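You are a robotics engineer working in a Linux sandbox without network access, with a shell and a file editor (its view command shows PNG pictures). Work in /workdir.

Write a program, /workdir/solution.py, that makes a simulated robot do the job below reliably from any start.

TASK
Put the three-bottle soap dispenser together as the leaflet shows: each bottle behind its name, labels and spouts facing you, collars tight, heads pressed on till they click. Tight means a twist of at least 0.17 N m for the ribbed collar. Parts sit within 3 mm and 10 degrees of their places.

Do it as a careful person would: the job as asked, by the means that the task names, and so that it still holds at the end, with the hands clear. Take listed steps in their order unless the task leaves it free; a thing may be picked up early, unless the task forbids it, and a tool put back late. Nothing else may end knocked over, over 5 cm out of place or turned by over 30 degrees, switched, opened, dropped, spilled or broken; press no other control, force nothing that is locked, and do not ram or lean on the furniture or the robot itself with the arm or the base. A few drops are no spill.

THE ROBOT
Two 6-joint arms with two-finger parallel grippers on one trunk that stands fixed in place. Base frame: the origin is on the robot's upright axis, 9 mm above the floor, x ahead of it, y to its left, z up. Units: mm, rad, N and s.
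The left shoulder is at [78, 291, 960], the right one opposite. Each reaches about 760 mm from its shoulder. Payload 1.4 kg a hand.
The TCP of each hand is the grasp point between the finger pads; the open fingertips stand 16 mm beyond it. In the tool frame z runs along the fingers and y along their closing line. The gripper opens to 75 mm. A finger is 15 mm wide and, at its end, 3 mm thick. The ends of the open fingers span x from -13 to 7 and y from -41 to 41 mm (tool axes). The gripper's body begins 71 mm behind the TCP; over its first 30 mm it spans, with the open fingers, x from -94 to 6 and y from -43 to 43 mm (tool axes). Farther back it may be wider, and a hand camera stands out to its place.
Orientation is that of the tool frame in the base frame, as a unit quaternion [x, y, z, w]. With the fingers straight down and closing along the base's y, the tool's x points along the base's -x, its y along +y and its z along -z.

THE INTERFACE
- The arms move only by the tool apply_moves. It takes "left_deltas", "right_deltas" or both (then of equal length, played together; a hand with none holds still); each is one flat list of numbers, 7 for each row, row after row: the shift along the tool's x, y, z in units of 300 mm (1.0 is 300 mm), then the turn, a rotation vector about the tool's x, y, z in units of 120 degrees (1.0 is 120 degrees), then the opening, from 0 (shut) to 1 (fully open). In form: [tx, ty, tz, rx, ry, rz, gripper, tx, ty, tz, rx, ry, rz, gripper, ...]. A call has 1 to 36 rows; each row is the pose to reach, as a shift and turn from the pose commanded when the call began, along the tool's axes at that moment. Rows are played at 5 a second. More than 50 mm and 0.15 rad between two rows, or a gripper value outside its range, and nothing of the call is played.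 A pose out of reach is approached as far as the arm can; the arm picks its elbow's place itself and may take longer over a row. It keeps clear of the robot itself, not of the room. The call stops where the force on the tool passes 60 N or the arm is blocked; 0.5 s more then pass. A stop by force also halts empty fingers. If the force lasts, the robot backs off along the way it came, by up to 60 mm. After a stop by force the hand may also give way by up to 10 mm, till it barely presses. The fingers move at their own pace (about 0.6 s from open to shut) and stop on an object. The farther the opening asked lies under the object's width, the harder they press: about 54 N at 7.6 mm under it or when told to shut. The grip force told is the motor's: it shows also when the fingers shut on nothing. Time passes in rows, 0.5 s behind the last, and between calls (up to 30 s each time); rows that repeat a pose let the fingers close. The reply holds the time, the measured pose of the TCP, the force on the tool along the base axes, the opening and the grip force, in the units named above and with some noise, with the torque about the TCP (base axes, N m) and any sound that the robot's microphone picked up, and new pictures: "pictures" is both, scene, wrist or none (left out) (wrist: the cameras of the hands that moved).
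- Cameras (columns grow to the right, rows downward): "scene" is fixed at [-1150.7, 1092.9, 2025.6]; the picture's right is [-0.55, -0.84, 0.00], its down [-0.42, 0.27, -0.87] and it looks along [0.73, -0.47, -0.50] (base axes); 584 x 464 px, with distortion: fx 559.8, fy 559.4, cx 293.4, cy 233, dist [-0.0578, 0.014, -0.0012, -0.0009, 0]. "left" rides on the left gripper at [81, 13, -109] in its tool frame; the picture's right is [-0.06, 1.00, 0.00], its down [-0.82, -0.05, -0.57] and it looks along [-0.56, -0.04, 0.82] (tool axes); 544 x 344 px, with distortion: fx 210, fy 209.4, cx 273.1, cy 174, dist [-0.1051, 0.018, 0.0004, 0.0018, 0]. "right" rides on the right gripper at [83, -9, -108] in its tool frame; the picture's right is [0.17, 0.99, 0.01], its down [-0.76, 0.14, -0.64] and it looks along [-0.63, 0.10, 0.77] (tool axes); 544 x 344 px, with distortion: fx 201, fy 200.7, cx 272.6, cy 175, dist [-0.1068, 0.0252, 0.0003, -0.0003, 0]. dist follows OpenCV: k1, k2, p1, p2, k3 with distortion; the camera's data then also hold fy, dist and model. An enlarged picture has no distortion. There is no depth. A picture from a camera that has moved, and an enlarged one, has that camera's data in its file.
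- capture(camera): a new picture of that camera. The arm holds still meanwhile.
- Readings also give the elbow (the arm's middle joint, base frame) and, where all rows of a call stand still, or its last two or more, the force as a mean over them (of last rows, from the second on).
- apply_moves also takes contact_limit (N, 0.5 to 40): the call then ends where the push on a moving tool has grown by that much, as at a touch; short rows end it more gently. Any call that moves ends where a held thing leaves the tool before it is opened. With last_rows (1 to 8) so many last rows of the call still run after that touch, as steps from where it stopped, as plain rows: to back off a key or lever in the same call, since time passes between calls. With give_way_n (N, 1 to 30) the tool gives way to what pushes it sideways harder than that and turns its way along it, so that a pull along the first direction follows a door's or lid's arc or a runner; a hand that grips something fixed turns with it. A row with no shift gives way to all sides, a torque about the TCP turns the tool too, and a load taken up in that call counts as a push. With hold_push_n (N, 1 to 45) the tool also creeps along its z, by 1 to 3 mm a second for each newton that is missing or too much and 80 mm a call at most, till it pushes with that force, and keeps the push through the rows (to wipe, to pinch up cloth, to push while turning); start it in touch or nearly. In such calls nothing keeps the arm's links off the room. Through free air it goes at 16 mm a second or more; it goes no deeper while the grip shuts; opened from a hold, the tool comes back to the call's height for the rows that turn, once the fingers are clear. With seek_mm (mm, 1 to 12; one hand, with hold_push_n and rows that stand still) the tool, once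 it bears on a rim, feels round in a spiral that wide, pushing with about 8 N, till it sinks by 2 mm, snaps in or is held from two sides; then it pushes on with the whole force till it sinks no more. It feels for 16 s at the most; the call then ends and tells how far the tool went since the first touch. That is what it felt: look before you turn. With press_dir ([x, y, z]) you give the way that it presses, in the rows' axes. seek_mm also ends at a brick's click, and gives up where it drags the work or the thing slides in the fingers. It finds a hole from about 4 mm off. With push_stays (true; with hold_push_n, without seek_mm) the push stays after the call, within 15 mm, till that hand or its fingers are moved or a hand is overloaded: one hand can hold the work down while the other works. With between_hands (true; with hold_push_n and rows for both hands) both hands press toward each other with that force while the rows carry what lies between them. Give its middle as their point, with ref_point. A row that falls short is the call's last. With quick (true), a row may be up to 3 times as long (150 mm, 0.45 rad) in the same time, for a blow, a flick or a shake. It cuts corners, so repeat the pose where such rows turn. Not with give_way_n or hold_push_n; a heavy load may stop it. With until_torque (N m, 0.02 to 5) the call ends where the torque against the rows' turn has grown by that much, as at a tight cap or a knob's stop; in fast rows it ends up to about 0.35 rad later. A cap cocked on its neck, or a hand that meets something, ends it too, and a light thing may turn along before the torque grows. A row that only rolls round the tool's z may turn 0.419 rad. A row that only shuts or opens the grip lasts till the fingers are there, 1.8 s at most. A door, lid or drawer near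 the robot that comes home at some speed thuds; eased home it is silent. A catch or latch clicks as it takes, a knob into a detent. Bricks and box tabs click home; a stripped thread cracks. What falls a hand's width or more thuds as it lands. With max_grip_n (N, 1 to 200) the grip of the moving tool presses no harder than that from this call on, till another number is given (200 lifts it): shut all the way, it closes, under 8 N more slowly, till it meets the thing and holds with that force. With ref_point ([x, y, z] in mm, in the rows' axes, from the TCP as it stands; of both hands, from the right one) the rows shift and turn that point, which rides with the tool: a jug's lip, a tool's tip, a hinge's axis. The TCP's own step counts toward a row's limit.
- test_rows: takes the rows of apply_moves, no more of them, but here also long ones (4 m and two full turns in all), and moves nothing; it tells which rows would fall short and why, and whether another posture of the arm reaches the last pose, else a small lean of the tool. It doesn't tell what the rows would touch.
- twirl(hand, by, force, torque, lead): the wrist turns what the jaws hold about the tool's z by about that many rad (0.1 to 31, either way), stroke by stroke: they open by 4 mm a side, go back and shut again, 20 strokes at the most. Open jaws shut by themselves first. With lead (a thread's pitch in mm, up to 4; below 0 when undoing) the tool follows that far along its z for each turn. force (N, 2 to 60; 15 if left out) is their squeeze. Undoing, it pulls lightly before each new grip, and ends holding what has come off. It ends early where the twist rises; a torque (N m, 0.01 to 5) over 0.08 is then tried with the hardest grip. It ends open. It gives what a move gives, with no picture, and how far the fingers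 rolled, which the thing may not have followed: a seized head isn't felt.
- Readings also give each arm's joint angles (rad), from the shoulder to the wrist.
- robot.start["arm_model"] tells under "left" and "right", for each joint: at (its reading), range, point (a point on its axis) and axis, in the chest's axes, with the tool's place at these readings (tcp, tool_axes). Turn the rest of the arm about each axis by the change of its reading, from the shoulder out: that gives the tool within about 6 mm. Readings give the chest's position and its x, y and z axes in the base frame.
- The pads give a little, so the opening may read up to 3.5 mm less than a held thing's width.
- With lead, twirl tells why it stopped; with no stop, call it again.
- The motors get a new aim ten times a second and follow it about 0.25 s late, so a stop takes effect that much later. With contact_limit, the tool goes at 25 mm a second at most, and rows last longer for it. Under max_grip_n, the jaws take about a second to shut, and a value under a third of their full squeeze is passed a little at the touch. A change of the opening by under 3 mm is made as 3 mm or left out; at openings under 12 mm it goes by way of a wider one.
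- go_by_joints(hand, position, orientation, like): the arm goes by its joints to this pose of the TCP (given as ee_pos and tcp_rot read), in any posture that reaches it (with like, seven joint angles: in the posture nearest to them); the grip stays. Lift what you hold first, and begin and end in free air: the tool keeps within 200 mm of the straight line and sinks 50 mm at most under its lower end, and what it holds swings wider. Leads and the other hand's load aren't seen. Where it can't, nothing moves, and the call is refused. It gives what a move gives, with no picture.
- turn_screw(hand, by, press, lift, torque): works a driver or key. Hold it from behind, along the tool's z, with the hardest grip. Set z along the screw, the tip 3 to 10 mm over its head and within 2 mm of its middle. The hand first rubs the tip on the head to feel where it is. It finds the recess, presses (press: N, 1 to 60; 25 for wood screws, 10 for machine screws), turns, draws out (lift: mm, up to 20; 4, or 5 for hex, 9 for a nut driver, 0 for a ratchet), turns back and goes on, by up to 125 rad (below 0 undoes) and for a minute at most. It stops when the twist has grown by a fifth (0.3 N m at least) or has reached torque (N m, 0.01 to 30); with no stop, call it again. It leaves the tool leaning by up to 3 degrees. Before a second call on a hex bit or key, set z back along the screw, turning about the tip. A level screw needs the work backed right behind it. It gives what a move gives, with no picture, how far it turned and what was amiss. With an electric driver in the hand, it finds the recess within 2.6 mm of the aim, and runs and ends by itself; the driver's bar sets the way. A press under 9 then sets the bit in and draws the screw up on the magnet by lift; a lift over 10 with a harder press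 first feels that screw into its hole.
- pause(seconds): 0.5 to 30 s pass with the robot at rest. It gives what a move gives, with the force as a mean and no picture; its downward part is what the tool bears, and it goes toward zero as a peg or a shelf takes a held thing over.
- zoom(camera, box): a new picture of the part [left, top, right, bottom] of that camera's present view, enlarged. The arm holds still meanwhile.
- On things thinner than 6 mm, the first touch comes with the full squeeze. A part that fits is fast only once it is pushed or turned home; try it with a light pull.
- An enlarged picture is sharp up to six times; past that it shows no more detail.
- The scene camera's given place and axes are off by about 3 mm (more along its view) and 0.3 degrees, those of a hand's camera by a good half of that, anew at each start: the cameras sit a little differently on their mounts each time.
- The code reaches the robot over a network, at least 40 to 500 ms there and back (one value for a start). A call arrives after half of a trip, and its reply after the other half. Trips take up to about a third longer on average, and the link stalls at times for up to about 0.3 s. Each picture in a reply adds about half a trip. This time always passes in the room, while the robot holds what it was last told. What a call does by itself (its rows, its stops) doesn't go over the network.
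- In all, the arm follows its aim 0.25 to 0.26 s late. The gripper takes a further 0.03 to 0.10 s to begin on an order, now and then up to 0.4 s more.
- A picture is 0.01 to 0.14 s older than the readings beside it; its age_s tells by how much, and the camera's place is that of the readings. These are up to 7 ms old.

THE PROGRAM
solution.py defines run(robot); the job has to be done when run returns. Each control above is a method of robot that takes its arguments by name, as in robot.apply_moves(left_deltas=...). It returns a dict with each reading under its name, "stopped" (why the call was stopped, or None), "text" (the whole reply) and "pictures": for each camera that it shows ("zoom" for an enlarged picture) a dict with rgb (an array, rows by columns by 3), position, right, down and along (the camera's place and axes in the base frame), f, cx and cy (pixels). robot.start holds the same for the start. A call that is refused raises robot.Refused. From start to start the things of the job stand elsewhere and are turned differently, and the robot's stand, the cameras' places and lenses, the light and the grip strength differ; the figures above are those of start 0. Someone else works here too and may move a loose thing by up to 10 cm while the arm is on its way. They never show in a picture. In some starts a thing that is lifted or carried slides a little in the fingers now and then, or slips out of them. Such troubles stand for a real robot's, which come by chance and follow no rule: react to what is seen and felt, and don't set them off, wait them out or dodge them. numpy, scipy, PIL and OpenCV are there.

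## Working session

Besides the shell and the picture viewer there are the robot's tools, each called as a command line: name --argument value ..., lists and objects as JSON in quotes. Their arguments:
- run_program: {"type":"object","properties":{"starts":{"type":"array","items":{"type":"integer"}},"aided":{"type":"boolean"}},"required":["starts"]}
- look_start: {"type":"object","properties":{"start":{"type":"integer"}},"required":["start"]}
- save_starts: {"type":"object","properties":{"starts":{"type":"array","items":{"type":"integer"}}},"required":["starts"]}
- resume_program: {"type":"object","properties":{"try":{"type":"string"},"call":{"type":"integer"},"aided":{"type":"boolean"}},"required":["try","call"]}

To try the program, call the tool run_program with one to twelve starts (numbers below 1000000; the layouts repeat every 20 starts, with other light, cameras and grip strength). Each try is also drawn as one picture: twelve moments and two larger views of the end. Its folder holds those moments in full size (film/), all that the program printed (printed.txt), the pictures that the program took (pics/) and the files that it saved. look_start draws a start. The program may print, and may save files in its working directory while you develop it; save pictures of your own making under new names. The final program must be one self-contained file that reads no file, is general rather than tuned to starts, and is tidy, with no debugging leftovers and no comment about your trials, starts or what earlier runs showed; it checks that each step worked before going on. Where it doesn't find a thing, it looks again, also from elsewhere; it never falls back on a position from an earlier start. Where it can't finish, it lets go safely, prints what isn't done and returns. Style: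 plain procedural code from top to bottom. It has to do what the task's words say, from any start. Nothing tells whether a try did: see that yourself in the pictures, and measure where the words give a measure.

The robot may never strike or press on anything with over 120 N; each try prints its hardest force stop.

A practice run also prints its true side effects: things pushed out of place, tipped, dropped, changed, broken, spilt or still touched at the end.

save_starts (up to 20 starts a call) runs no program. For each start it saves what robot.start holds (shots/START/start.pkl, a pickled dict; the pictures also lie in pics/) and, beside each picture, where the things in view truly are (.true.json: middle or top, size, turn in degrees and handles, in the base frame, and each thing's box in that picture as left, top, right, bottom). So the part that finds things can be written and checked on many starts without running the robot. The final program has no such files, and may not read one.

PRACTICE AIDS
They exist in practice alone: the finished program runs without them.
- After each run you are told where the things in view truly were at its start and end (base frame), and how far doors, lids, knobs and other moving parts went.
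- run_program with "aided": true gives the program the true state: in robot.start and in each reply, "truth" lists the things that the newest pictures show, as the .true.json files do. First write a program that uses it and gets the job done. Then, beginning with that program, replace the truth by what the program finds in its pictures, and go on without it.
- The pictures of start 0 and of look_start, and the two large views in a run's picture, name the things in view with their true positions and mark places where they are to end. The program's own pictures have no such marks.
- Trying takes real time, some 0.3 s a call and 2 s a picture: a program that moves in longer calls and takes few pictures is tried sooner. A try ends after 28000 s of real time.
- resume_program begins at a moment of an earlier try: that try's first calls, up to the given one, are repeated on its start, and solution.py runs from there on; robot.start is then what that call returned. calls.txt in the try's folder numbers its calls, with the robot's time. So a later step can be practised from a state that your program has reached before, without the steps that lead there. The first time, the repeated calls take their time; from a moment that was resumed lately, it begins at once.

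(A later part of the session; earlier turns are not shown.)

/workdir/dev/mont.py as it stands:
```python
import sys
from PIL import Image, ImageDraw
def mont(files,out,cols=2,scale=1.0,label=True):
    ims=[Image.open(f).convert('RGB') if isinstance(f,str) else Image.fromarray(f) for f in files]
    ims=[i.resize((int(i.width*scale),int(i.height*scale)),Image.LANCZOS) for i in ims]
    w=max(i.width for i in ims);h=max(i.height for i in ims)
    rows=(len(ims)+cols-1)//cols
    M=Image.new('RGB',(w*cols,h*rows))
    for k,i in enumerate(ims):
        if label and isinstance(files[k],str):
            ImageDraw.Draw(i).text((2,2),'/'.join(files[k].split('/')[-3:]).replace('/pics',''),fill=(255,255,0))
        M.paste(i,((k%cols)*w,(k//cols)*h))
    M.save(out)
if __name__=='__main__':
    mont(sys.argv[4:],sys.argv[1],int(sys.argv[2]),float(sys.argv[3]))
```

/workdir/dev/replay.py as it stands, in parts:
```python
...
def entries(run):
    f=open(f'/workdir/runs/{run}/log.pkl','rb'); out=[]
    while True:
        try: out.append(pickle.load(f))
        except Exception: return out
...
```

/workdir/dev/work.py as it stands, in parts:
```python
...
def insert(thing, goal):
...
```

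```bash
cd /workdir && cat dev/replay.py dev/all.py dev/survey.py dev/truth.py dev/lint.py; ls runs | tail -30; ls runs/014_start117 | head -40; df -h /workdir | tail -1
```

```text
import pickle,sys,cv2,numpy as np
sys.path.insert(0,'/workdir/dev')
from mont import mont
class Stop(BaseException): pass
def entries(run):
    f=open(f'/workdir/runs/{run}/log.pkl','rb'); out=[]
    while True:
        try: out.append(pickle.load(f))
        except Exception: return out
def dec(r): return dict(r,pictures={c:dict(p,rgb=cv2.imdecode(np.frombuffer(p['rgb'],np.uint8),1)) for c,p in r['pictures'].items()})
class Fake:
    offline=True
    class Refused(Exception): pass
    def __init__(s,run,until=10**9): s.L=entries(run); s.n=0; s.t=0; s.start=dec(s.L[0][2]); s.until=until; s.truth=s.start.get('truth')
    def __getattr__(s,name):
        def f(**kw):
            if s.n>=min(s.until,len(s.L)-1): raise Stop()
            s.n+=1; nm,k,r=s.L[s.n]
            if nm!=name: print('DIVERGED at',s.n,nm,name); raise Stop()
            s.t=r.get('time_s',s.t); s.truth=r.get('truth') or s.truth; s.last=dec(r); return s.last
        return f
def replay(run,until=10**9,src=None,quiet=True,patch=None):
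    g={}; fn=src or f'/workdir/runs/{run}/solution.py'; exec(compile(open(fn).read(),fn,'exec'),g); g['Logged']=lambda r:r
    if quiet: g['note']=lambda *a:None
    if patch: patch(g)
    try: g['run'](Fake(run,until))
    except Stop as e:
        tb=e.__traceback__; g['frames']={}
        while tb: g['frames'][tb.tb_frame.f_code.co_name]=tb.tb_frame.f_locals; tb=tb.tb_next
    return g
def draw(g,v,things=None,k=1,col=(255,0,255),im=None):
    things=g['standing']()+g['in_hands']() if things is None else things
    im=cv2.resize(v['rgb'],None,fx=k,fy=k,interpolation=cv2.INTER_CUBIC) if im is None else im
    for i,(sh,T) in enumerate(things):
        e=g['model_edges'](v,sh,T,things[:i]+things[i+1:],5*np.linalg.norm(v['T'][:3,3]-T[:3,3])/v['f'])
        for u in (g['project'](v,g['apply'](T,e[0]))+.5)*k: im[int(u[1]),int(u[0])]=col
    return im
if __name__=='__main__':
    L=entries(sys.argv[1]); ims=[]
    for a in sys.argv[2:]:
        lo,hi=(a.split('-')*2)[:2]
        for i in range(int(lo),min(int(hi)+1,len(L))):
            for c,p in dec(L[i][2])['pictures'].items():
                im=p['rgb'].copy(); cv2.putText(im,f"{i} {L[i][1].get('camera',c)}",(3,14),0,.5,(255,255,0),1); ims.append(im)
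    mont(ims,'/workdir/tmp/a.png',3 if len(ims)>4 else 2,1.0 if len(ims)<=9 else .7)
import sys,pickle,time,glob; sys.path.insert(0,'/workdir/dev')
from mont import mont
import truth as TR
for _m in ['kin','cam','edges','kit','track','plan','move','see','stock','work','fasten']: exec(compile(open(f'/workdir/dev/{_m}.py').read(),f'/workdir/dev/{_m}.py','exec'))
np.set_printoptions(precision=2,suppress=True,linewidth=200)
import replay as RP
def note(*a): print(*a)
def tell(*a): pass
def draw(v,things=None,**k): return RP.draw(globals(),v,things,**k)
def true_things(tr,K,s):
    out=[]
    for t in tr:
        for n,c in (('bottle',(0,0,61)),('plate',(0,0,3)),('collar',(0,0,8)),('head',(0,-10.5,10.5)),('stem',(0,0,68.75))):
            if t['name'].endswith(n) and t['name'].split()[0] in('square','neck','ribbed','pump'):
                T=pose(K[:3,:3].T@rot(2,np.radians(t['yaw'])),apply(inv(K),t['centre'])/s)@pose(p=-np.array(c))
                z={'plate':12,'stem':5}.get(n,0)
                if abs(T[2,3]-z)<3: T[2,3]=z
                out.append(dict(kind=n,T=T,name=t['name']))
    return out
def toned(v): return dict(v,tone=cv2.GaussianBlur(16*np.sqrt(v['rgb'].astype(np.float32)+10),(0,0),.6))
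import sys; sys.path.insert(0,'/workdir/dev')
from all import *
import all as A
A.note=lambda *a:None
class R: pass
def layout(s):
    st=TR.start(s); tr=TR.things(s); r=R(); r.start=st; reset(r)
    for h in ARMS: ARMS[h]['mount']=inv(fk(h,ARMS[h]['q']))@camera_pose(st['pictures'][h])
    B=[t for t in tr if t['name']=='dispenser holder']
    if not B:
        for n,k,x in RP.entries(f'014_start{100+s}')[:60]:
            B=B or [t for t in x.get('truth') or [] if t['name']=='dispenser holder']
    b=B[0]; sc=(b['foot_top_z'][1]-b['foot_top_z'][0])/129.7
    STATE['theta'][:5]=[*b['centre'][:2],b['foot_top_z'][0],np.radians(b['yaw']),sc]
    g=np.random.default_rng(s)
    for x in (-200,-290,-390): THINGS.append(dict(kind='bottle',T=pose(rot(2,g.uniform(0,6.3)),(x,-70,0))))
    THINGS.append(dict(kind='plate',T=pose(rot(2,g.uniform(-.45,.45)),(-288,113,12))))
    for x in (349,301,252): THINGS.append(dict(kind='stem',T=pose(p=(x,111,5))))
    for x in (385,300,215): THINGS.append(dict(kind='collar',T=pose(p=(x,g.uniform(-40,15),0))))
    for x in (395,290,225): THINGS.append(dict(kind='head',T=pose(rot(2,g.uniform(0,6.3)),(x,g.uniform(-130,-90),0))))
def walk(s,kinds):
    layout(s); out=[f'{s} {STATE["theta"][:3].round()}']
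    for kind in COUNTS:
        for thing,seat in zip(of_kind(kind),(0.,) if kind=='plate' else SEATS[::-1]):
            goal=pose(p=(seat,0,HOME[kind])); txt=''
            for _ in range(3 if kind in kinds else 0):
                p=plan_move(thing,goal); q=joints_for(p['hand'],p['to']@p['tool']); J=jacobian(p['hand'],q,to_base(p['to'])[:3,3])
                txt+=f"{p['hand'][0].upper()}{p['lean']:.1f}"+(f"/{p['cost']:.1f}"+(f"[{np.linalg.norm(J[2,3:]):.0f}]" if kind=='head' else '') if p['last'] else '>')
                thing['T']=p['to']; thing['rests']=thing.get('rests',0)+1
                if p['last']: break
            thing['T']=goal
            if txt: out.append(kind[0]+':'+txt)
            if kind=='collar' and 'twist' in kinds:
                h,tool,span=plan_twist(thing); out.append(f"t:{h[0].upper()}{np.arccos(-tool[2,2]):.1f}/{np.degrees(span):.0f}")
            if kind=='collar': thing['T']=at_height(goal,TIGHT_Z)
    print(' '.join(out),flush=True)
if __name__=='__main__':
    from multiprocessing import Pool
    Pool(2).starmap(walk,[(s,sys.argv[1].split(',')) for s in range(20)],1)
import json,pickle,numpy as np
def things(s):
    T={}
    for c in ['scene','left','right']:
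        for t in json.load(open(f'/workdir/shots/{s}/pics/000_{c}.true.json'))['things']:
            T[(t['name'],tuple(t['centre']))]=t
    return [T[k] for k in sorted(T)]
def start(s): return pickle.load(open(f'/workdir/shots/{s}/start.pkl','rb'))
import symtable,builtins,sys,re
src=open('/workdir/solution.py').read(); top=symtable.symtable(src,'s','exec')
g={s.get_name() for s in top.get_symbols() if s.is_assigned() or s.is_imported() or s.is_namespace()}; used=set()
def walk(t):
    for s in t.get_symbols():
        if s.is_global() and s.is_referenced():
            used.add(s.get_name())
            if s.get_name() not in g and not hasattr(builtins,s.get_name()): print('undefined',s.get_name(),'in',t.get_name())
    for c in t.get_children(): walk(c)
walk(top); print('unused:',sorted(g-used)); print(len(src.splitlines()),'lines, longest',max(map(len,src.splitlines())))
008_start18
009_start0
009_start17
009_start8
010_start0
011_start0
013_start1
013_start10
013_start13
013_start15
013_start17
013_start19
013_start2
013_start3
013_start4
013_start5
013_start7
013_start9
014_start100
014_start101
014_start102
014_start103
014_start105
014_start106
014_start108
014_start109
014_start111
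014_start112
014_start114
014_start117
calls.txt
cp_118.pkl
cp_148.pkl
cp_173.pkl
cp_197.pkl
cp_224.pkl
cp_316.pkl
cp_4.pkl
cp_405.pkl
cp_503.pkl
cp_532.pkl
cp_559.pkl
cp_64.pkl
cp_90.pkl
film
film.png
log.pkl
notes.txt
pics
printed.txt
solution.py
/dev/vda        252G  3.8G   78G   5% /
```

```bash
cd /workdir && sed -n '/STEP right collar/,$p' runs/014_start106/notes.txt | cut -c1-200 | grep -v wrench | head -70; sed -n '/STEP right head/,$p' runs/014_start109/notes.txt | cut -c1-200 | grep -E "press|TEXT|down|felt|CONFIRM|true"
```

```text
[270 462s 54c 16.1m] CHECKPOINT STEP right collar
[270 462s 56c 16.2m] PLAN collar right cost 1.92 lean 0.8 True [375.42 -33.3   -0.01  -0.01  -0.    -0.  ] [ 68.    0.  136.3   0.    0.   30. ]
[274 475s 58c 16.4m]   again collar [ 1.17 -8.29  0.36  0.   -0.02 -0.  ] quality 0.71
[275 475s 58c 16.4m] LOST collar [318.28  -6.47]
[275 475s 58c 16.4m] TROUBLE a collar has been moved
[275 475s 58c 16.4m] CHECKPOINT STEP right collar
[277 482s 58c 16.5m] inspect right [318.28  -6.47  40.  ] [ 319.14 -200.53  270.04] True
[278 482s 59c 16.5m]   candidate collar [317.83 -11.15   0.12  -0.    -0.     0.  ] quality 0.81 0.77 [0.33 0.1  0.04]
[278 482s 59c 16.5m]       true ribbed collar [319.64 -20.26   0.03 -14.  ] tilt 0 ERR [-1.81  9.1   0.1 ] 
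[278 482s 61c 16.6m] PLAN collar right cost 1.82 lean 0.8 True [317.83 -11.15   0.12  -0.    -0.     0.  ] [ 68.    0.  136.3   0.    0.   20. ]
[282 493s 63c 16.8m]   again collar [ 1.75 -3.11  0.43  0.01  0.01  0.  ] quality 0.89
[283 493s 63c 16.8m] LOST head [222.11 -87.52]
[283 493s 63c 16.8m] TROUBLE a head has been moved
[283 493s 63c 16.8m] CHECKPOINT STEP right collar
[286 505s 64c 17.0m] inspect right [222.11 -87.52  40.  ] [ 267.26 -248.93  286.28] True
[287 505s 67c 17.1m]   candidate head [221.94 -90.63  -0.03   0.01   0.   -47.04] quality 0.65 0.69 [-0.39  0.12 -0.  ]
[287 505s 67c 17.1m]       true pump head [222.08 -99.49  -0.47 -42.  ] tilt 0 ERR [-0.8   9.5   0.44] -5.0
[287 505s 70c 17.1m] PLAN collar right cost 1.77 lean 0.8 True [204.66  10.12   0.06  -0.01   0.     0.  ] [ 68.    0.  136.3   0.    0.   10. ]
[291 521s 73c 17.3m]   again collar [ 3.2  -4.87  0.2   0.02 -0.   -0.  ] quality 0.85
[291 521s 73c 17.3m]   miss [ -0.64  -5.96 -45.01   0.23   0.31   0.72] True
[294 528s 73c 17.5m]   again collar [-1.79 -0.78  0.27  0.03  0.01 -0.  ] quality 0.87
[294 528s 73c 17.5m]   miss [-1.05 -1.72 -0.84 -0.2   0.2  -0.11] True
[296 532s 73c 17.6m]   closed 32.5 52.9 [0.58 0.55 0.47 0.2  0.1  0.03]
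[302 539s 76c 17.9m]   grip [-2.75 -0.47  0.04 -0.06 -3.67  0.04] cam [ 0.02  0.    0.06  0.03  0.01 -0.01] [[45, 52], [116, 123], [2, 9], [5, 49]] 1 True
[302 539s 76c 17.9m]       true ribbed collar [ 69.85  -4.81 181.38  95.  ] tilt 3 ERR [1.1  2.54 2.43] 
[302 539s 76c 17.9m]   stem [ 68.91   0.86 160.46] quality 0.66
[302 539s 76c 17.9m]       true pump stem [ 69.4   -6.77  30.45 -99.  ] tilt 0 ERR [-0.56  7.88  0.01] 
[303 545s 76c 18.0m]   hover [-2.64  1.85 -0.06  0.28  0.25  0.26]
[304 547s 76c 18.1m]   hover [-1.79 -1.64  2.45 -0.03  0.13 -0.06]
[305 550s 76c 18.1m]   hover [-0.06 -1.96 -1.86 -0.08 -0.2   0.05]
[306 554s 76c 18.3m]   down 144.5 [-2.21  5.1  14.05  1.7   0.69 -0.01] [-3.2 -1.2  8.4]
[307 558s 76c 18.7m]   felt 144.5 [ 0.64  0.54 13.73 -0.33 -0.07 -0.07] [-4.9 -2.9  2.1]
[308 560s 76c 18.8m]   hover [ 0.42 -0.35 23.13 -0.11 -0.14 -0.06]
[309 564s 76c 19.0m]   down 144.5 [-1.26  2.66 11.73  1.2   0.49  0.01] [ 2.4  2.  10.7]
[310 568s 76c 19.3m]   felt 144.5 [ 0.64  0.42 12.06 -0.21 -0.3  -0.2 ] [1.5 1.5 3.1]
[315 571s 79c 19.6m]   grip [-1.3  -0.07  0.27 -0.18  0.37  0.01] cam [ 0.06 -0.22 -0.04 -0.05 -0.03 -0.02] [[51, 52], [136, 142], [5, 8], [19, 48]] 1 True
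[315 571s 79c 19.6m]       true ribbed collar [ 67.28   1.95 158.3   95.  ] tilt 0 ERR [1.81 1.66 3.2 ] 
[316 577s 79c 19.7m]   hover [ 1.03 -1.35 29.64  0.02  0.16  0.05]
[317 580s 79c 19.9m]   down 144.5 [-0.75  4.78 14.39  1.78  0.66 -0.18] [-6.8 -4.4  6.8]
[318 585s 79c 20.2m]   felt 144.5 [ 2.98 -8.26 -1.93 -2.89 -1.06 -0.01] [4.8 3.7 0.9]
[319 588s 79c 20.4m]   hover [-0.43 -3.25 10.29 -0.8  -0.38  0.13]
[320 590s 79c 20.5m]   down 144.5 [ 2.35 -5.42 -7.04 -1.45 -0.51  0.06] [-4.5 -2.3  3.4]
[321 592s 79c 20.7m]   down 136.3 [ 1.81 -5.22  0.41 -1.19 -0.42 -0.07] [-2.9 -1.5  8. ]
[328 596s 81c 20.8m] CONFIRM collar [-0.31 -0.1  -0.99 -0.23 -0.27 -0.  ] quality 0.64
[328 596s 81c 20.8m]       true ribbed collar [ 69.14  -7.74 135.23  95.  ] tilt 0 ERR [-0.58  8.53  0.08] 
[328 596s 81c 20.8m] TWIST PLAN 7.431402675810092 right lean 1.0999999999999996 109.99999999999999
[332 606s 83c 21.0m]   collar [ 69.01   1.12 134.77] expected [ 68.91   0.86 136.3 ] quality 0.29
[332 606s 83c 21.0m]       true ribbed collar [ 69.15  -7.74 135.24  95.  ] tilt 0 ERR [-0.28  8.78 -0.47] 
[335 618s 83c 21.6m]   stroke 0.31 [-1.01 -6.21  1.16] 32.4 15.3 [0.24, -0.03, 0.12] [-18.18   3.03]
[341 634s 83c 22.4m]   stroke 0.61 [ 1.1  -3.    1.53] 33.1 13.4 [0.16, -0.11, 0.08] [-21.71   9.01]
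[346 642s 85c 22.7m]   collar [ 68.38   0.07 135.6 ] expected [ 68.91   0.86 134.47] quality 0.21
[346 642s 85c 22.7m]       true ribbed collar [  69.15   -7.74  134.24 -126.  ] tilt 0 ERR [-0.51  8.05  1.36] 
[349 652s 85c 23.1m]   stroke 0.92 [ 0.93 -3.96  0.61] 33.4 13.8 [0.16, -0.19, 0.1] [-21.57   1.28]
[354 667s 85c 23.8m]   stroke 1.22 [ 0.79 -3.74 -0.86] 32.6 9.8 [0.12, -0.06, 0.05] [-18.44   2.9 ]
[359 674s 87c 24.1m]   collar [ 68.85   0.81 133.02] expected [ 68.91   0.86 132.63] quality 0.18
[359 674s 87c 24.1m]       true ribbed collar [ 69.15  -7.74 132.23  14.  ] tilt 0 ERR [-0.31  8.53  0.79] 
[361 682s 87c 24.5m]   stroke 1.53 [ 0.34 -4.82  1.22] 33.4 14.2 [0.12, -0.04, 0.11] [-25.87   6.93]
[366 696s 87c 25.1m]   stroke 1.83 [ 1.16 -3.21 -1.45] 33.4 12.1 [0.1, -0.14, 0.13] [-14.32   8.3 ]
[371 704s 89c 25.3m]   collar [ 69.18   1.29 131.26] expected [ 68.91   0.86 130.8 ] quality 0.13
[371 704s 89c 25.3m]       true ribbed collar [ 69.15  -7.74 130.23 155.  ] tilt 0 ERR [0.03 8.99 1.03] 
[373 712s 89c 25.7m]   stroke 2.14 [ 1.11 -3.67  1.77] 32.6 9.3 [0.1, 0.02, 0.13] [-20.05  16.49]
[378 726s 89c 26.2m]   stroke 2.44 [ 0.13 -4.18 -2.49] 33.4 14.2 [0.1, -0.04, 0.12] [-14.56   9.48]
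[383 733s 91c 26.4m]   collar [ 68.98   1.32 128.67] expected [ 68.91   0.86 128.97] quality 0.18
[383 733s 91c 26.4m]       true ribbed collar [ 69.15  -7.74 128.23 -64.  ] tilt 0 ERR [-0.15  8.99  0.44] 
[385 739s 91c 26.6m]   stroke 2.55 [-1.4  -4.31 -1.34] 33.1 13.7 [-0.03, 0.03, 0.13] [30.23  6.56]
[386 741s 91c 26.7m]   stroke 2.65 [ 0.17 -3.44 -1.54] 33.4 13.5 [0.13, -0.01, 0.13] [8.06 5.62]
[387 743s 91c 26.7m]   stroke 2.75 [ 0.4  -3.76 -0.51] 33.4 13.6 [0.15, 0.03, 0.08] [-18.99  11.7 ]
[393 757s 91c 27.2m]   stroke 2.85 [-0.65 -4.28 -0.14] 32.6 10.4 [-0.04, 0.06, 0.07] [34.57  8.71]
[398 763s 92c 27.4m]   collar [ 68.58   0.17 127.61] expected [ 68.91   0.86 127.74] quality 0.20
[398 763s 92c 27.4m]       true ribbed collar [ 69.15  -7.74 127.23 151.  ] tilt 0 ERR [-0.55  7.87  0.39] 
[606 1344s 142c 35.5m]       true pump head [ 70.57  -1.9  183.95   0.  ] tilt 0 ERR [ 0.63 -0.85 -0.54] -0.9
[606 1344s 142c 35.5m]       true pump stem [67.4   0.31 31.05 78.  ] tilt 0 ERR [-0.18  0.52 -0.3 ] 
[608 1351s 142c 35.7m]   down 169.6 [-0.34  0.78 -0.97  0.12  0.13  0.23] [1.1 0.  3. ]
[609 1356s 142c 35.9m]   felt 169.6 [-0.49  0.   -1.41 -0.2   0.04  0.21] [0.9 0.5 1.1]
[611 1360s 142c 36.1m]   down 169.6 [-0.56  0.89 -1.36  0.12  0.02  0.09] [-4.8 -0.2  3.2]
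[612 1365s 142c 36.4m]   felt 169.6 [-0.15 -0.46 -1.01 -0.31 -0.13 -0.18] [1.6 0.3 2.1]
[617 1368s 143c 36.6m]       true pump head [ 65.8    2.17 172.61   0.  ] tilt 0 ERR [-0.13 -1.3   0.33] -0.1
[619 1375s 143c 36.8m]   down 169.6 [-0.58  0.25 -0.94  0.19  0.07 -0.11] [-2.1  0.   4.9]
[620 1380s 143c 37.1m]   felt 169.6 [-2.76 -1.06 -0.75 -0.25  0.25 -0.02] [-0.2  0.1  3.5]
[622 1385s 143c 37.3m]   down 169.6 [-0.39  0.03 -0.94  0.04 -0.09  0.12] [ 4.2 -0.2  7.8]
[623 1390s 143c 37.5m]   felt 169.6 [-1.34 -0.53 -0.34 -0.22  0.21 -0.09] [ 1.9 -0.1  2.5]
[625 1394s 143c 37.7m]   down 169.6 [ 0.06  0.16 -0.52  0.45 -0.05 -0.09] [2.8 1.1 2.8]
[626 1399s 143c 38.0m]   felt 169.6 [ 0.41 -0.44 -1.71 -0.53  0.18 -0.13] [5.  1.7 3.2]
[631 1402s 144c 38.2m]       true pump head [ 67.56   1.11 172.6    0.  ] tilt 1 ERR [-0.2  -0.64  0.01] -0.9
[633 1409s 144c 38.4m]   down 169.6 [ 0.38  0.32 -2.44 -0.02  0.02  0.04] [0.7 0.1 4.1]
[634 1414s 144c 38.7m]   felt 169.6 [ 0.63 -0.19 -2.36 -0.12 -0.21 -0.04] [1.  0.6 1.3]
[636 1419s 144c 38.9m]   down 169.6 [ 0.25  1.14 -1.06  0.08  0.04  0.32] [-3.   0.4  4.9]
[637 1423s 144c 39.2m]   felt 169.6 [-0.8  -0.37 -1.95 -0.38 -0.29  0.11] [-3.4 -1.2 -0.4]
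[639 1428s 144c 39.5m]   down 169.6 [ 0.16 -0.09 -2.74 -0.04  0.07 -0.2 ] [ 1.  -0.1  6. ]
[640 1431s 144c 39.7m]   press 6 [ 0.43  0.25  9.64 -0.06 -0.    0.12] 23.7
[643 1437s 144c 39.9m]   down 169.6 [-0.31  2.52 -0.98  0.31 -0.11  0.2 ] [1.5 0.5 4.9]
[644 1444s 144c 40.3m]   felt 169.6 [-0.53  1.92 -0.43  0.37  0.02  0.23] [-2.2 -0.6  1.5]
[646 1449s 144c 40.5m]   down 169.6 [ 0.09  1.36 -0.73  0.28 -0.   -0.15] [2.1 0.  4.2]
[647 1454s 144c 40.8m]   felt 169.6 [-0.19 -0.08 -1.49 -0.11  0.12 -0.28] [ 2.7 -0.3  1.8]
[652 1456s 145c 41.0m]       true pump head [ 65.79   2.17 172.59   0.  ] tilt 0 ERR [ 0.42 -0.91  0.29] -0.8
[654 1464s 145c 41.3m]   down 169.6 [-0.58  1.02 -1.35  0.19 -0.05  0.09] [-1.7 -1.8  4.6]
[655 1468s 145c 41.6m]   felt 169.6 [ 0.08 -0.11 -2.39 -0.34 -0.16  0.09] [-1.9 -0.1  0.1]
[657 1473s 145c 41.9m]   down 169.6 [-0.54  0.26 -2.43  0.11 -0.06 -0.13] [0.7 0.  2.9]
[658 1478s 145c 42.2m]   felt 169.6 [-0.58 -0.98 -2.29 -0.09 -0.03 -0.08] [-2.6 -0.7  0.5]
[660 1483s 145c 42.4m]   down 169.6 [-1.2   0.9  -1.38  0.15 -0.04 -0.13] [0.4 0.6 4.9]
[661 1487s 145c 42.7m]   felt 169.6 [-0.81 -1.18 -2.52 -0.48 -0.25 -0.21] [-5.   0.9 -0.5]
[662 1490s 145c 42.9m]   press 10 [-0.31 -0.46  9.24 -0.45 -0.02 -0.13] 23.7
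[665 1496s 145c 43.2m]   down 169.6 [-0.51  0.73 -1.16  0.17  0.12  0.01] [1.6 1.8 4.5]
[666 1501s 145c 43.4m]   felt 169.6 [ 0.37 -0.3  -1.16 -0.21  0.15 -0.24] [-2.9 -0.4  1. ]
[668 1506s 145c 43.6m]   down 169.6 [ 0.27  0.31 -1.32 -0.1   0.15 -0.22] [-1.4  0.5  5.4]
[669 1510s 145c 43.9m]   felt 169.6 [-0.5   0.13 -1.93 -0.3   0.23 -0.03] [-0.5  0.9  2.2]
[674 1513s 146c 44.1m]       true pump head [ 68.08   1.99 172.58   0.  ] tilt 0 ERR [-0.64 -1.06 -0.73] -0.8
[676 1520s 146c 44.3m]   down 169.6 [-0.66  0.14 -2.44  0.08  0.1  -0.04] [4.  1.  4.5]
[677 1525s 146c 44.6m]   felt 169.6 [-1.24 -0.44 -2.3  -0.07 -0.17  0.04] [-5.5 -0.6 -0.8]
[679 1530s 146c 44.8m]   down 169.6 [-0.32  1.09 -1.    0.1   0.16 -0.02] [4.6 1.8 7. ]
[680 1534s 146c 45.0m]   felt 169.6 [-0.28 -1.05 -1.9  -0.23  0.17 -0.12] [ 2.5 -0.1  2.4]
[682 1539s 146c 45.3m]   down 169.6 [-0.77 -0.24 -2.97 -0.24  0.07  0.21] [-5.1 -0.7  1.5]
[683 1542s 146c 45.4m]   press 15 [-0.83 -0.09  6.23 -0.47  0.05  0.19] 23.7
[684 1546s 146c 45.6m]   press 21 [-0.09 -1.09  5.67 -0.27 -0.02 -0.06] 23.7
[685 1549s 146c 45.9m]   press 28 [ 0.23 -1.5   5.12 -0.48 -0.19  0.16] 23.7
[686 1552s 146c 46.1m] TEXT apply_moves ['heard: snap']
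[686 1552s 146c 46.1m]   press 36 [-1.1  -1.15  0.58 -0.48  0.35 -0.06] 23.7
[693 1556s 147c 46.3m] CONFIRM head [-0.13 -1.58  0.28  0.41  0.04 -0.54] quality 0.82
[693 1556s 147c 46.3m]       true pump head [ 67.03   0.23 158.19   0.  ] tilt 0 ERR [-0.04 -0.85  0.02] -0.5
[708 1586s 150c 47.1m]       true pump head [  0.28   0.39 185.95  12.  ] tilt 1 ERR [-1.68 -0.78 -0.79] -12.4
[708 1586s 150c 47.1m]       true pump stem [ -0.88   0.53  31.02 -65.  ] tilt 0 ERR [ 0.54  0.18 -0.06] 
[712 1600s 150c 47.7m]   down 169.6 [ 0.35  0.03 -1.93 -0.1  -0.09  0.04] [-0.2  0.4  2.2]
[713 1604s 150c 48.0m]   felt 169.6 [ 0.43  0.13 -2.26 -0.08  0.15  0.15] [1.1 0.2 1.6]
[715 1609s 150c 48.3m]   down 169.6 [ 0.33 -0.02 -2.87  0.02 -0.13  0.  ] [2.1 0.6 5. ]
[716 1612s 150c 48.5m]   press 6 [ 0.18  0.29  9.05  0.17 -0.07  0.12] 23.7
[717 1615s 150c 48.7m]   press 10 [ 0.22  0.72  9.44 -0.1   0.02 -0.07] 23.7
[720 1621s 150c 49.0m]   down 169.6 [-0.13  0.76 -2.62  0.13 -0.15  0.28] [0.1 0.6 2.6]
[721 1624s 150c 49.1m]   press 15 [ 0.33 -0.02  6.18 -0.48  0.02  0.12] 23.7
[722 1627s 150c 49.3m]   press 21 [-0.13 -0.39  5.35 -0.32  0.14 -0.1 ] 23.7
[723 1630s 150c 49.5m] TEXT apply_moves ['heard: snap']
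[723 1630s 150c 49.5m]   press 28 [ 0.25 -0.22  0.91 -0.51  0.16  0.08] 23.7
[730 1635s 151c 49.7m] CONFIRM head [-0.07 -0.35  0.27  0.3  -0.21 -0.5 ] quality 0.66
[730 1635s 151c 49.7m]       true pump head [ -1.31  -0.   158.18  13.  ] tilt 0 ERR [-1.82 -0.34  0.04] -13.5
[745 1667s 153c 50.4m]       true pump head [-66.32  -0.04 184.9    0.  ] tilt 0 ERR [ 0.66 -0.51  0.01] 0.2
[745 1667s 153c 50.4m]       true pump stem [-69.14   0.75  31.01  87.  ] tilt 0 ERR [0.86 0.24 0.15] 
[747 1674s 153c 50.7m]   down 169.6 [-0.17 -1.05 -2.39 -0.12  0.   -0.05] [0.6 1.5 5. ]
[748 1679s 153c 51.0m]   felt 169.6 [ 0.45 -0.01 -2.13  0.23 -0.   -0.18] [0.5 1.1 2.6]
[750 1684s 153c 51.2m]   down 169.6 [-0.23 -0.16 -2.93 -0.19  0.13 -0.22] [ 0.  -0.3  4.6]
[751 1687s 153c 51.4m]   press 6 [-0.25 -0.13  9.27  0.1   0.   -0.04] 23.9
[754 1692s 153c 51.8m]   down 169.6 [ 0.03 -0.09 -2.49  0.02 -0.02  0.17] [0.8 0.8 4.6]
[755 1697s 153c 52.1m]   felt 169.6 [ 0.11 -0.14 -2.04 -0.12  0.27 -0.02] [2.5 2.5 4.9]
[757 1702s 154c 52.3m]   down 169.6 [-0.04  0.45 -0.92 -0.03  0.12 -0.03] [2.7 1.7 8.4]
[758 1706s 154c 52.6m]   felt 169.6 [-0.16 -0.31 -2.1  -0.24  0.01 -0.19] [-1.3 -0.3  0.4]
[763 1709s 154c 52.9m]       true pump head [-68.27   1.02 173.59   1.  ] tilt 0 ERR [ 0.16 -0.04 -0.53] -0.0
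[765 1716s 154c 53.2m]   down 169.6 [ 0.01 -0.29 -2.52 -0.32  0.04 -0.34] [2.4 1.7 6.2]
[766 1720s 154c 53.4m]   press 10 [ 0.23  0.13  9.66 -0.08  0.07 -0.2 ] 23.9
[769 1725s 154c 53.7m]   down 169.6 [-0.11  1.35 -0.89  0.28  0.02  0.11] [1.6 1.  5.9]
[770 1732s 154c 54.1m]   felt 169.6 [-0.59  1.06 -0.46  0.18  0.07 -0.01] [0.6 0.3 2. ]
[772 1737s 155c 54.4m]   down 169.6 [-0.45  0.54 -0.27  0.4  -0.03  0.01] [5.2 4.  5. ]
[773 1742s 155c 54.7m]   felt 169.6 [-1.03 -2.36 -0.61 -0.6   0.3   0.05] [-1.9 -0.6  0.8]
[778 1745s 155c 54.9m]       true pump head [-68.8    0.14 172.56   1.  ] tilt 0 ERR [ 0.68 -0.28 -0.04] -0.4
[780 1752s 155c 55.2m]   down 169.6 [-0.04  0.34 -2.83 -0.12 -0.18  0.08] [0.4 0.4 4. ]
[781 1755s 155c 55.4m]   press 15 [-0.63  0.99  6.73 -0.09  0.1   0.05] 23.7
[782 1758s 155c 55.5m]   press 21 [-0.7  -0.17  5.77 -0.23  0.05  0.01] 23.7
[783 1762s 156c 55.7m]   press 28 [-0.5  -0.18  5.26 -0.22  0.1  -0.04] 23.7
[784 1765s 156c 55.9m]   press 36 [-0.39 -0.33  5.02 -0.13  0.03 -0.03] 23.7
[785 1768s 156c 56.1m] TEXT apply_moves ['heard: snap']
[785 1768s 156c 56.1m]   press 44 [-0.44 -0.31  0.93 -0.31  0.16  0.09] 23.7
[792 1772s 157c 56.3m] CONFIRM head [-0.44 -0.01  0.5   0.17  0.15  0.42] quality 0.84
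[792 1772s 157c 56.3m]       true pump head [-69.68   0.67 158.16   1.  ] tilt 0 ERR [ 0.92 -0.58  0.31] -0.6
```

```bash
cd /workdir && python3 - <<'E'
import sys; sys.path.insert(0,'dev')
from replay import *
L=entries('014_start117')
print(L[290][2]['text'])
print({k:v for k,v in L[290][2].items() if k not in('text','pictures','truth')})
print(L[307][2]['text'])
print([ (t['name'],t) for t in L[-20][2].get('truth',[]) or L[-21][2].get('truth',[]) or []][:3])
for e in L[::-1]:
    if e[2].get('truth'):
        for t in e[2]['truth']: print(t)
        break
E
```

```text
time_s: 706.6
left_ee_pos: [357.4, 375.7, 881.5]
left_tcp_rot: [0.707, 0.705, -0.054, 0.017]
left_ft_force: [3.8, 2.7, -0.2]
left_ft_torque: [0.04, -0.04, 0.24]
left_gripper_width: 32.6
left_finger_force: 10.3
left_joint angles: [-0.157, 0.229, 0.0, 1.957, 1.023, 1.48, -1.733]
left_elbow: [139.1, 313.0, 1217.2]
right_ee_pos: [323.6, 196.5, 995.6]
right_tcp_rot: [-0.586, 0.689, 0.265, 0.336]
right_ft_force: [-2.2, -3.0, -1.8]
right_ft_torque: [-0.01, -0.02, -0.02]
right_gripper_width: 75.0
right_finger_force: 0.0
right_joint angles: [1.025, 0.55, 0.0, 1.267, 0.471, 1.302, -0.264]
right_elbow: [142.0, -165.1, 1184.9]
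left joints allow a turn about the tool's z of: [0.175, -4.014]
chest position: [0.1, 0.1, 960.0]
chest axes: [[1.0, 0.0, 0.0], [0.0, 1.0, 0.0], [0.0, 0.0, 1.0]]
{'stopped': None, 'time_s': 706.6, 'left_ee_pos': [357.4, 375.7, 881.5], 'left_tcp_rot': [0.707, 0.705, -0.054, 0.017], 'left_ft_force': [3.8, 2.7, -0.2], 'left_ft_torque': [0.04, -0.04, 0.24], 'left_gripper_width': 32.6, 'left_finger_force': 10.3, 'left_joint angles': [-0.157, 0.229, 0.0, 1.957, 1.023, 1.48, -1.733], 'left_elbow': [139.1, 313.0, 1217.2], 'right_ee_pos': [323.6, 196.5, 995.6], 'right_tcp_rot': [-0.586, 0.689, 0.265, 0.336], 'right_ft_force': [-2.2, -3.0, -1.8], 'right_ft_torque': [-0.01, -0.02, -0.02], 'right_gripper_width': 75.0, 'right_finger_force': 0.0, 'right_joint angles': [1.025, 0.55, 0.0, 1.267, 0.471, 1.302, -0.264], 'right_elbow': [142.0, -165.1, 1184.9], "left joints allow a turn about the tool's z of": [0.175, -4.014], 'chest position': [0.1, 0.1, 960.0], 'chest axes': [[1.0, 0.0, 0.0], [0.0, 1.0, 0.0], [0.0, 0.0, 1.0]]}
time_s: 753.7
left_ee_pos: [354.9, 367.6, 882.7]
left_tcp_rot: [0.855, -0.516, -0.063, -0.004]
left_ft_force: [1.2, 1.0, 1.5]
left_mean force: [-0.14, 0.31, 1.47]
left_ft_torque: [-0.11, 0.07, 0.38]
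left_gripper_width: 32.1
left_finger_force: 52.0
left_joint angles: [-0.312, 0.218, 0.0, 1.965, 1.035, 1.67, 1.749]
left_elbow: [133.0, 324.0, 1217.9]
right_ee_pos: [323.7, 196.5, 995.6]
right_tcp_rot: [-0.586, 0.689, 0.265, 0.336]
right_ft_force: [-2.0, -3.8, -1.2]
right_mean force: [-2.73, -3.73, -1.87]
right_ft_torque: [0.04, -0.04, -0.04]
right_gripper_width: 75.0
right_finger_force: 0.1
right_joint angles: [1.025, 0.55, 0.0, 1.267, 0.471, 1.302, -0.264]
right_elbow: [142.0, -165.1, 1184.9]
left joints allow a turn about the tool's z of: [4.014, -0.175]
chest position: [0.1, 0.1, 960.0]
chest axes: [[1.0, 0.0, 0.0], [0.0, 1.0, 0.0], [0.0, 0.0, 1.0]]
[('square shampoo bottle', {'name': 'square shampoo bottle', 'centre': [267.0, 476.0, 814.0], 'size': [50.0, 50.0, 121.0], 'yaw': -50.0, 'tilt': 0, 'foot_top_z': [754.0, 874.0]}), ('pump stem', {'name': 'pump stem', 'centre': [266.0, 476.0, 839.0], 'size': [22.0, 22.0, 136.0], 'yaw': -133.0, 'tilt': 0, 'foot_top_z': [770.0, 907.0]}), ('square conditioner bottle', {'name': 'square conditioner bottle', 'centre': [311.0, 425.0, 814.0], 'size': [50.0, 50.0, 121.0], 'yaw': -50.0, 'tilt': 0, 'foot_top_z': [754.0, 874.0]})]
{'name': 'square shampoo bottle', 'centre': [266.0, 476.0, 814.0], 'size': [50.0, 50.0, 121.0], 'yaw': -50.0, 'tilt': 0, 'foot_top_z': [754.0, 874.0]}
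{'name': 'pump stem', 'centre': [266.0, 476.0, 839.0], 'size': [22.0, 22.0, 136.0], 'yaw': -133.0, 'tilt': 0, 'foot_top_z': [770.0, 907.0]}
{'name': 'square conditioner bottle', 'centre': [311.0, 425.0, 814.0], 'size': [50.0, 50.0, 121.0], 'yaw': -50.0, 'tilt': 0, 'foot_top_z': [754.0, 874.0]}
{'name': 'pump stem', 'centre': [311.0, 426.0, 839.0], 'size': [22.0, 22.0, 136.0], 'yaw': -34.0, 'tilt': 0, 'foot_top_z': [770.0, 907.0]}
{'name': 'square body soap bottle', 'centre': [355.0, 375.0, 814.0], 'size': [50.0, 50.0, 121.0], 'yaw': -49.0, 'tilt': 0, 'foot_top_z': [754.0, 874.0]}
{'name': 'pump stem', 'centre': [355.0, 375.0, 839.0], 'size': [22.0, 22.0, 136.0], 'yaw': 18.0, 'tilt': 0, 'foot_top_z': [770.0, 907.0]}
{'name': 'neck plate', 'centre': [311.0, 426.0, 856.0], 'size': [248.0, 40.0, 6.0], 'yaw': -48.0, 'tilt': 0, 'foot_top_z': [853.0, 859.0]}
{'name': 'ribbed collar', 'centre': [266.0, 476.0, 872.0], 'size': [34.0, 34.0, 16.0], 'yaw': -99.0, 'tilt': 0, 'foot_top_z': [864.0, 880.0]}
{'name': 'pump head', 'centre': [258.0, 469.0, 907.0], 'size': [26.0, 47.0, 21.0], 'yaw': -49.0, 'tilt': 0, 'foot_top_z': [896.0, 917.0]}
{'name': 'ribbed collar', 'centre': [311.0, 425.0, 872.0], 'size': [34.0, 34.0, 16.0], 'yaw': 146.0, 'tilt': 0, 'foot_top_z': [864.0, 880.0]}
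{'name': 'pump head', 'centre': [303.0, 419.0, 907.0], 'size': [26.0, 47.0, 21.0], 'yaw': -49.0, 'tilt': 0, 'foot_top_z': [896.0, 917.0]}
{'name': 'ribbed collar', 'centre': [355.0, 375.0, 872.0], 'size': [34.0, 34.0, 16.0], 'yaw': 142.0, 'tilt': 0, 'foot_top_z': [864.0, 880.0]}
{'name': 'pump head', 'centre': [347.0, 369.0, 907.0], 'size': [26.0, 47.0, 21.0], 'yaw': -49.0, 'tilt': 0, 'foot_top_z': [896.0, 917.0]}
{'name': 'dispenser holder', 'centre': [311.0, 426.0, 804.0], 'size': [248.0, 84.0, 129.0], 'yaw': -48.0, 'tilt': 0, 'foot_top_z': [740.0, 869.0]}
{'name': 'dispenser kit board', 'centre': [311.0, 426.0, 790.0], 'size': [872.0, 327.0, 117.0], 'yaw': -48.0, 'tilt': 0, 'foot_top_z': [732.0, 849.0]}
{'name': 'dispenser leaflet', 'centre': [543.0, 662.0, 865.0], 'size': [420.0, 193.0, 265.0], 'yaw': -45.0, 'tilt': 0, 'foot_top_z': [732.0, 997.0]}
```

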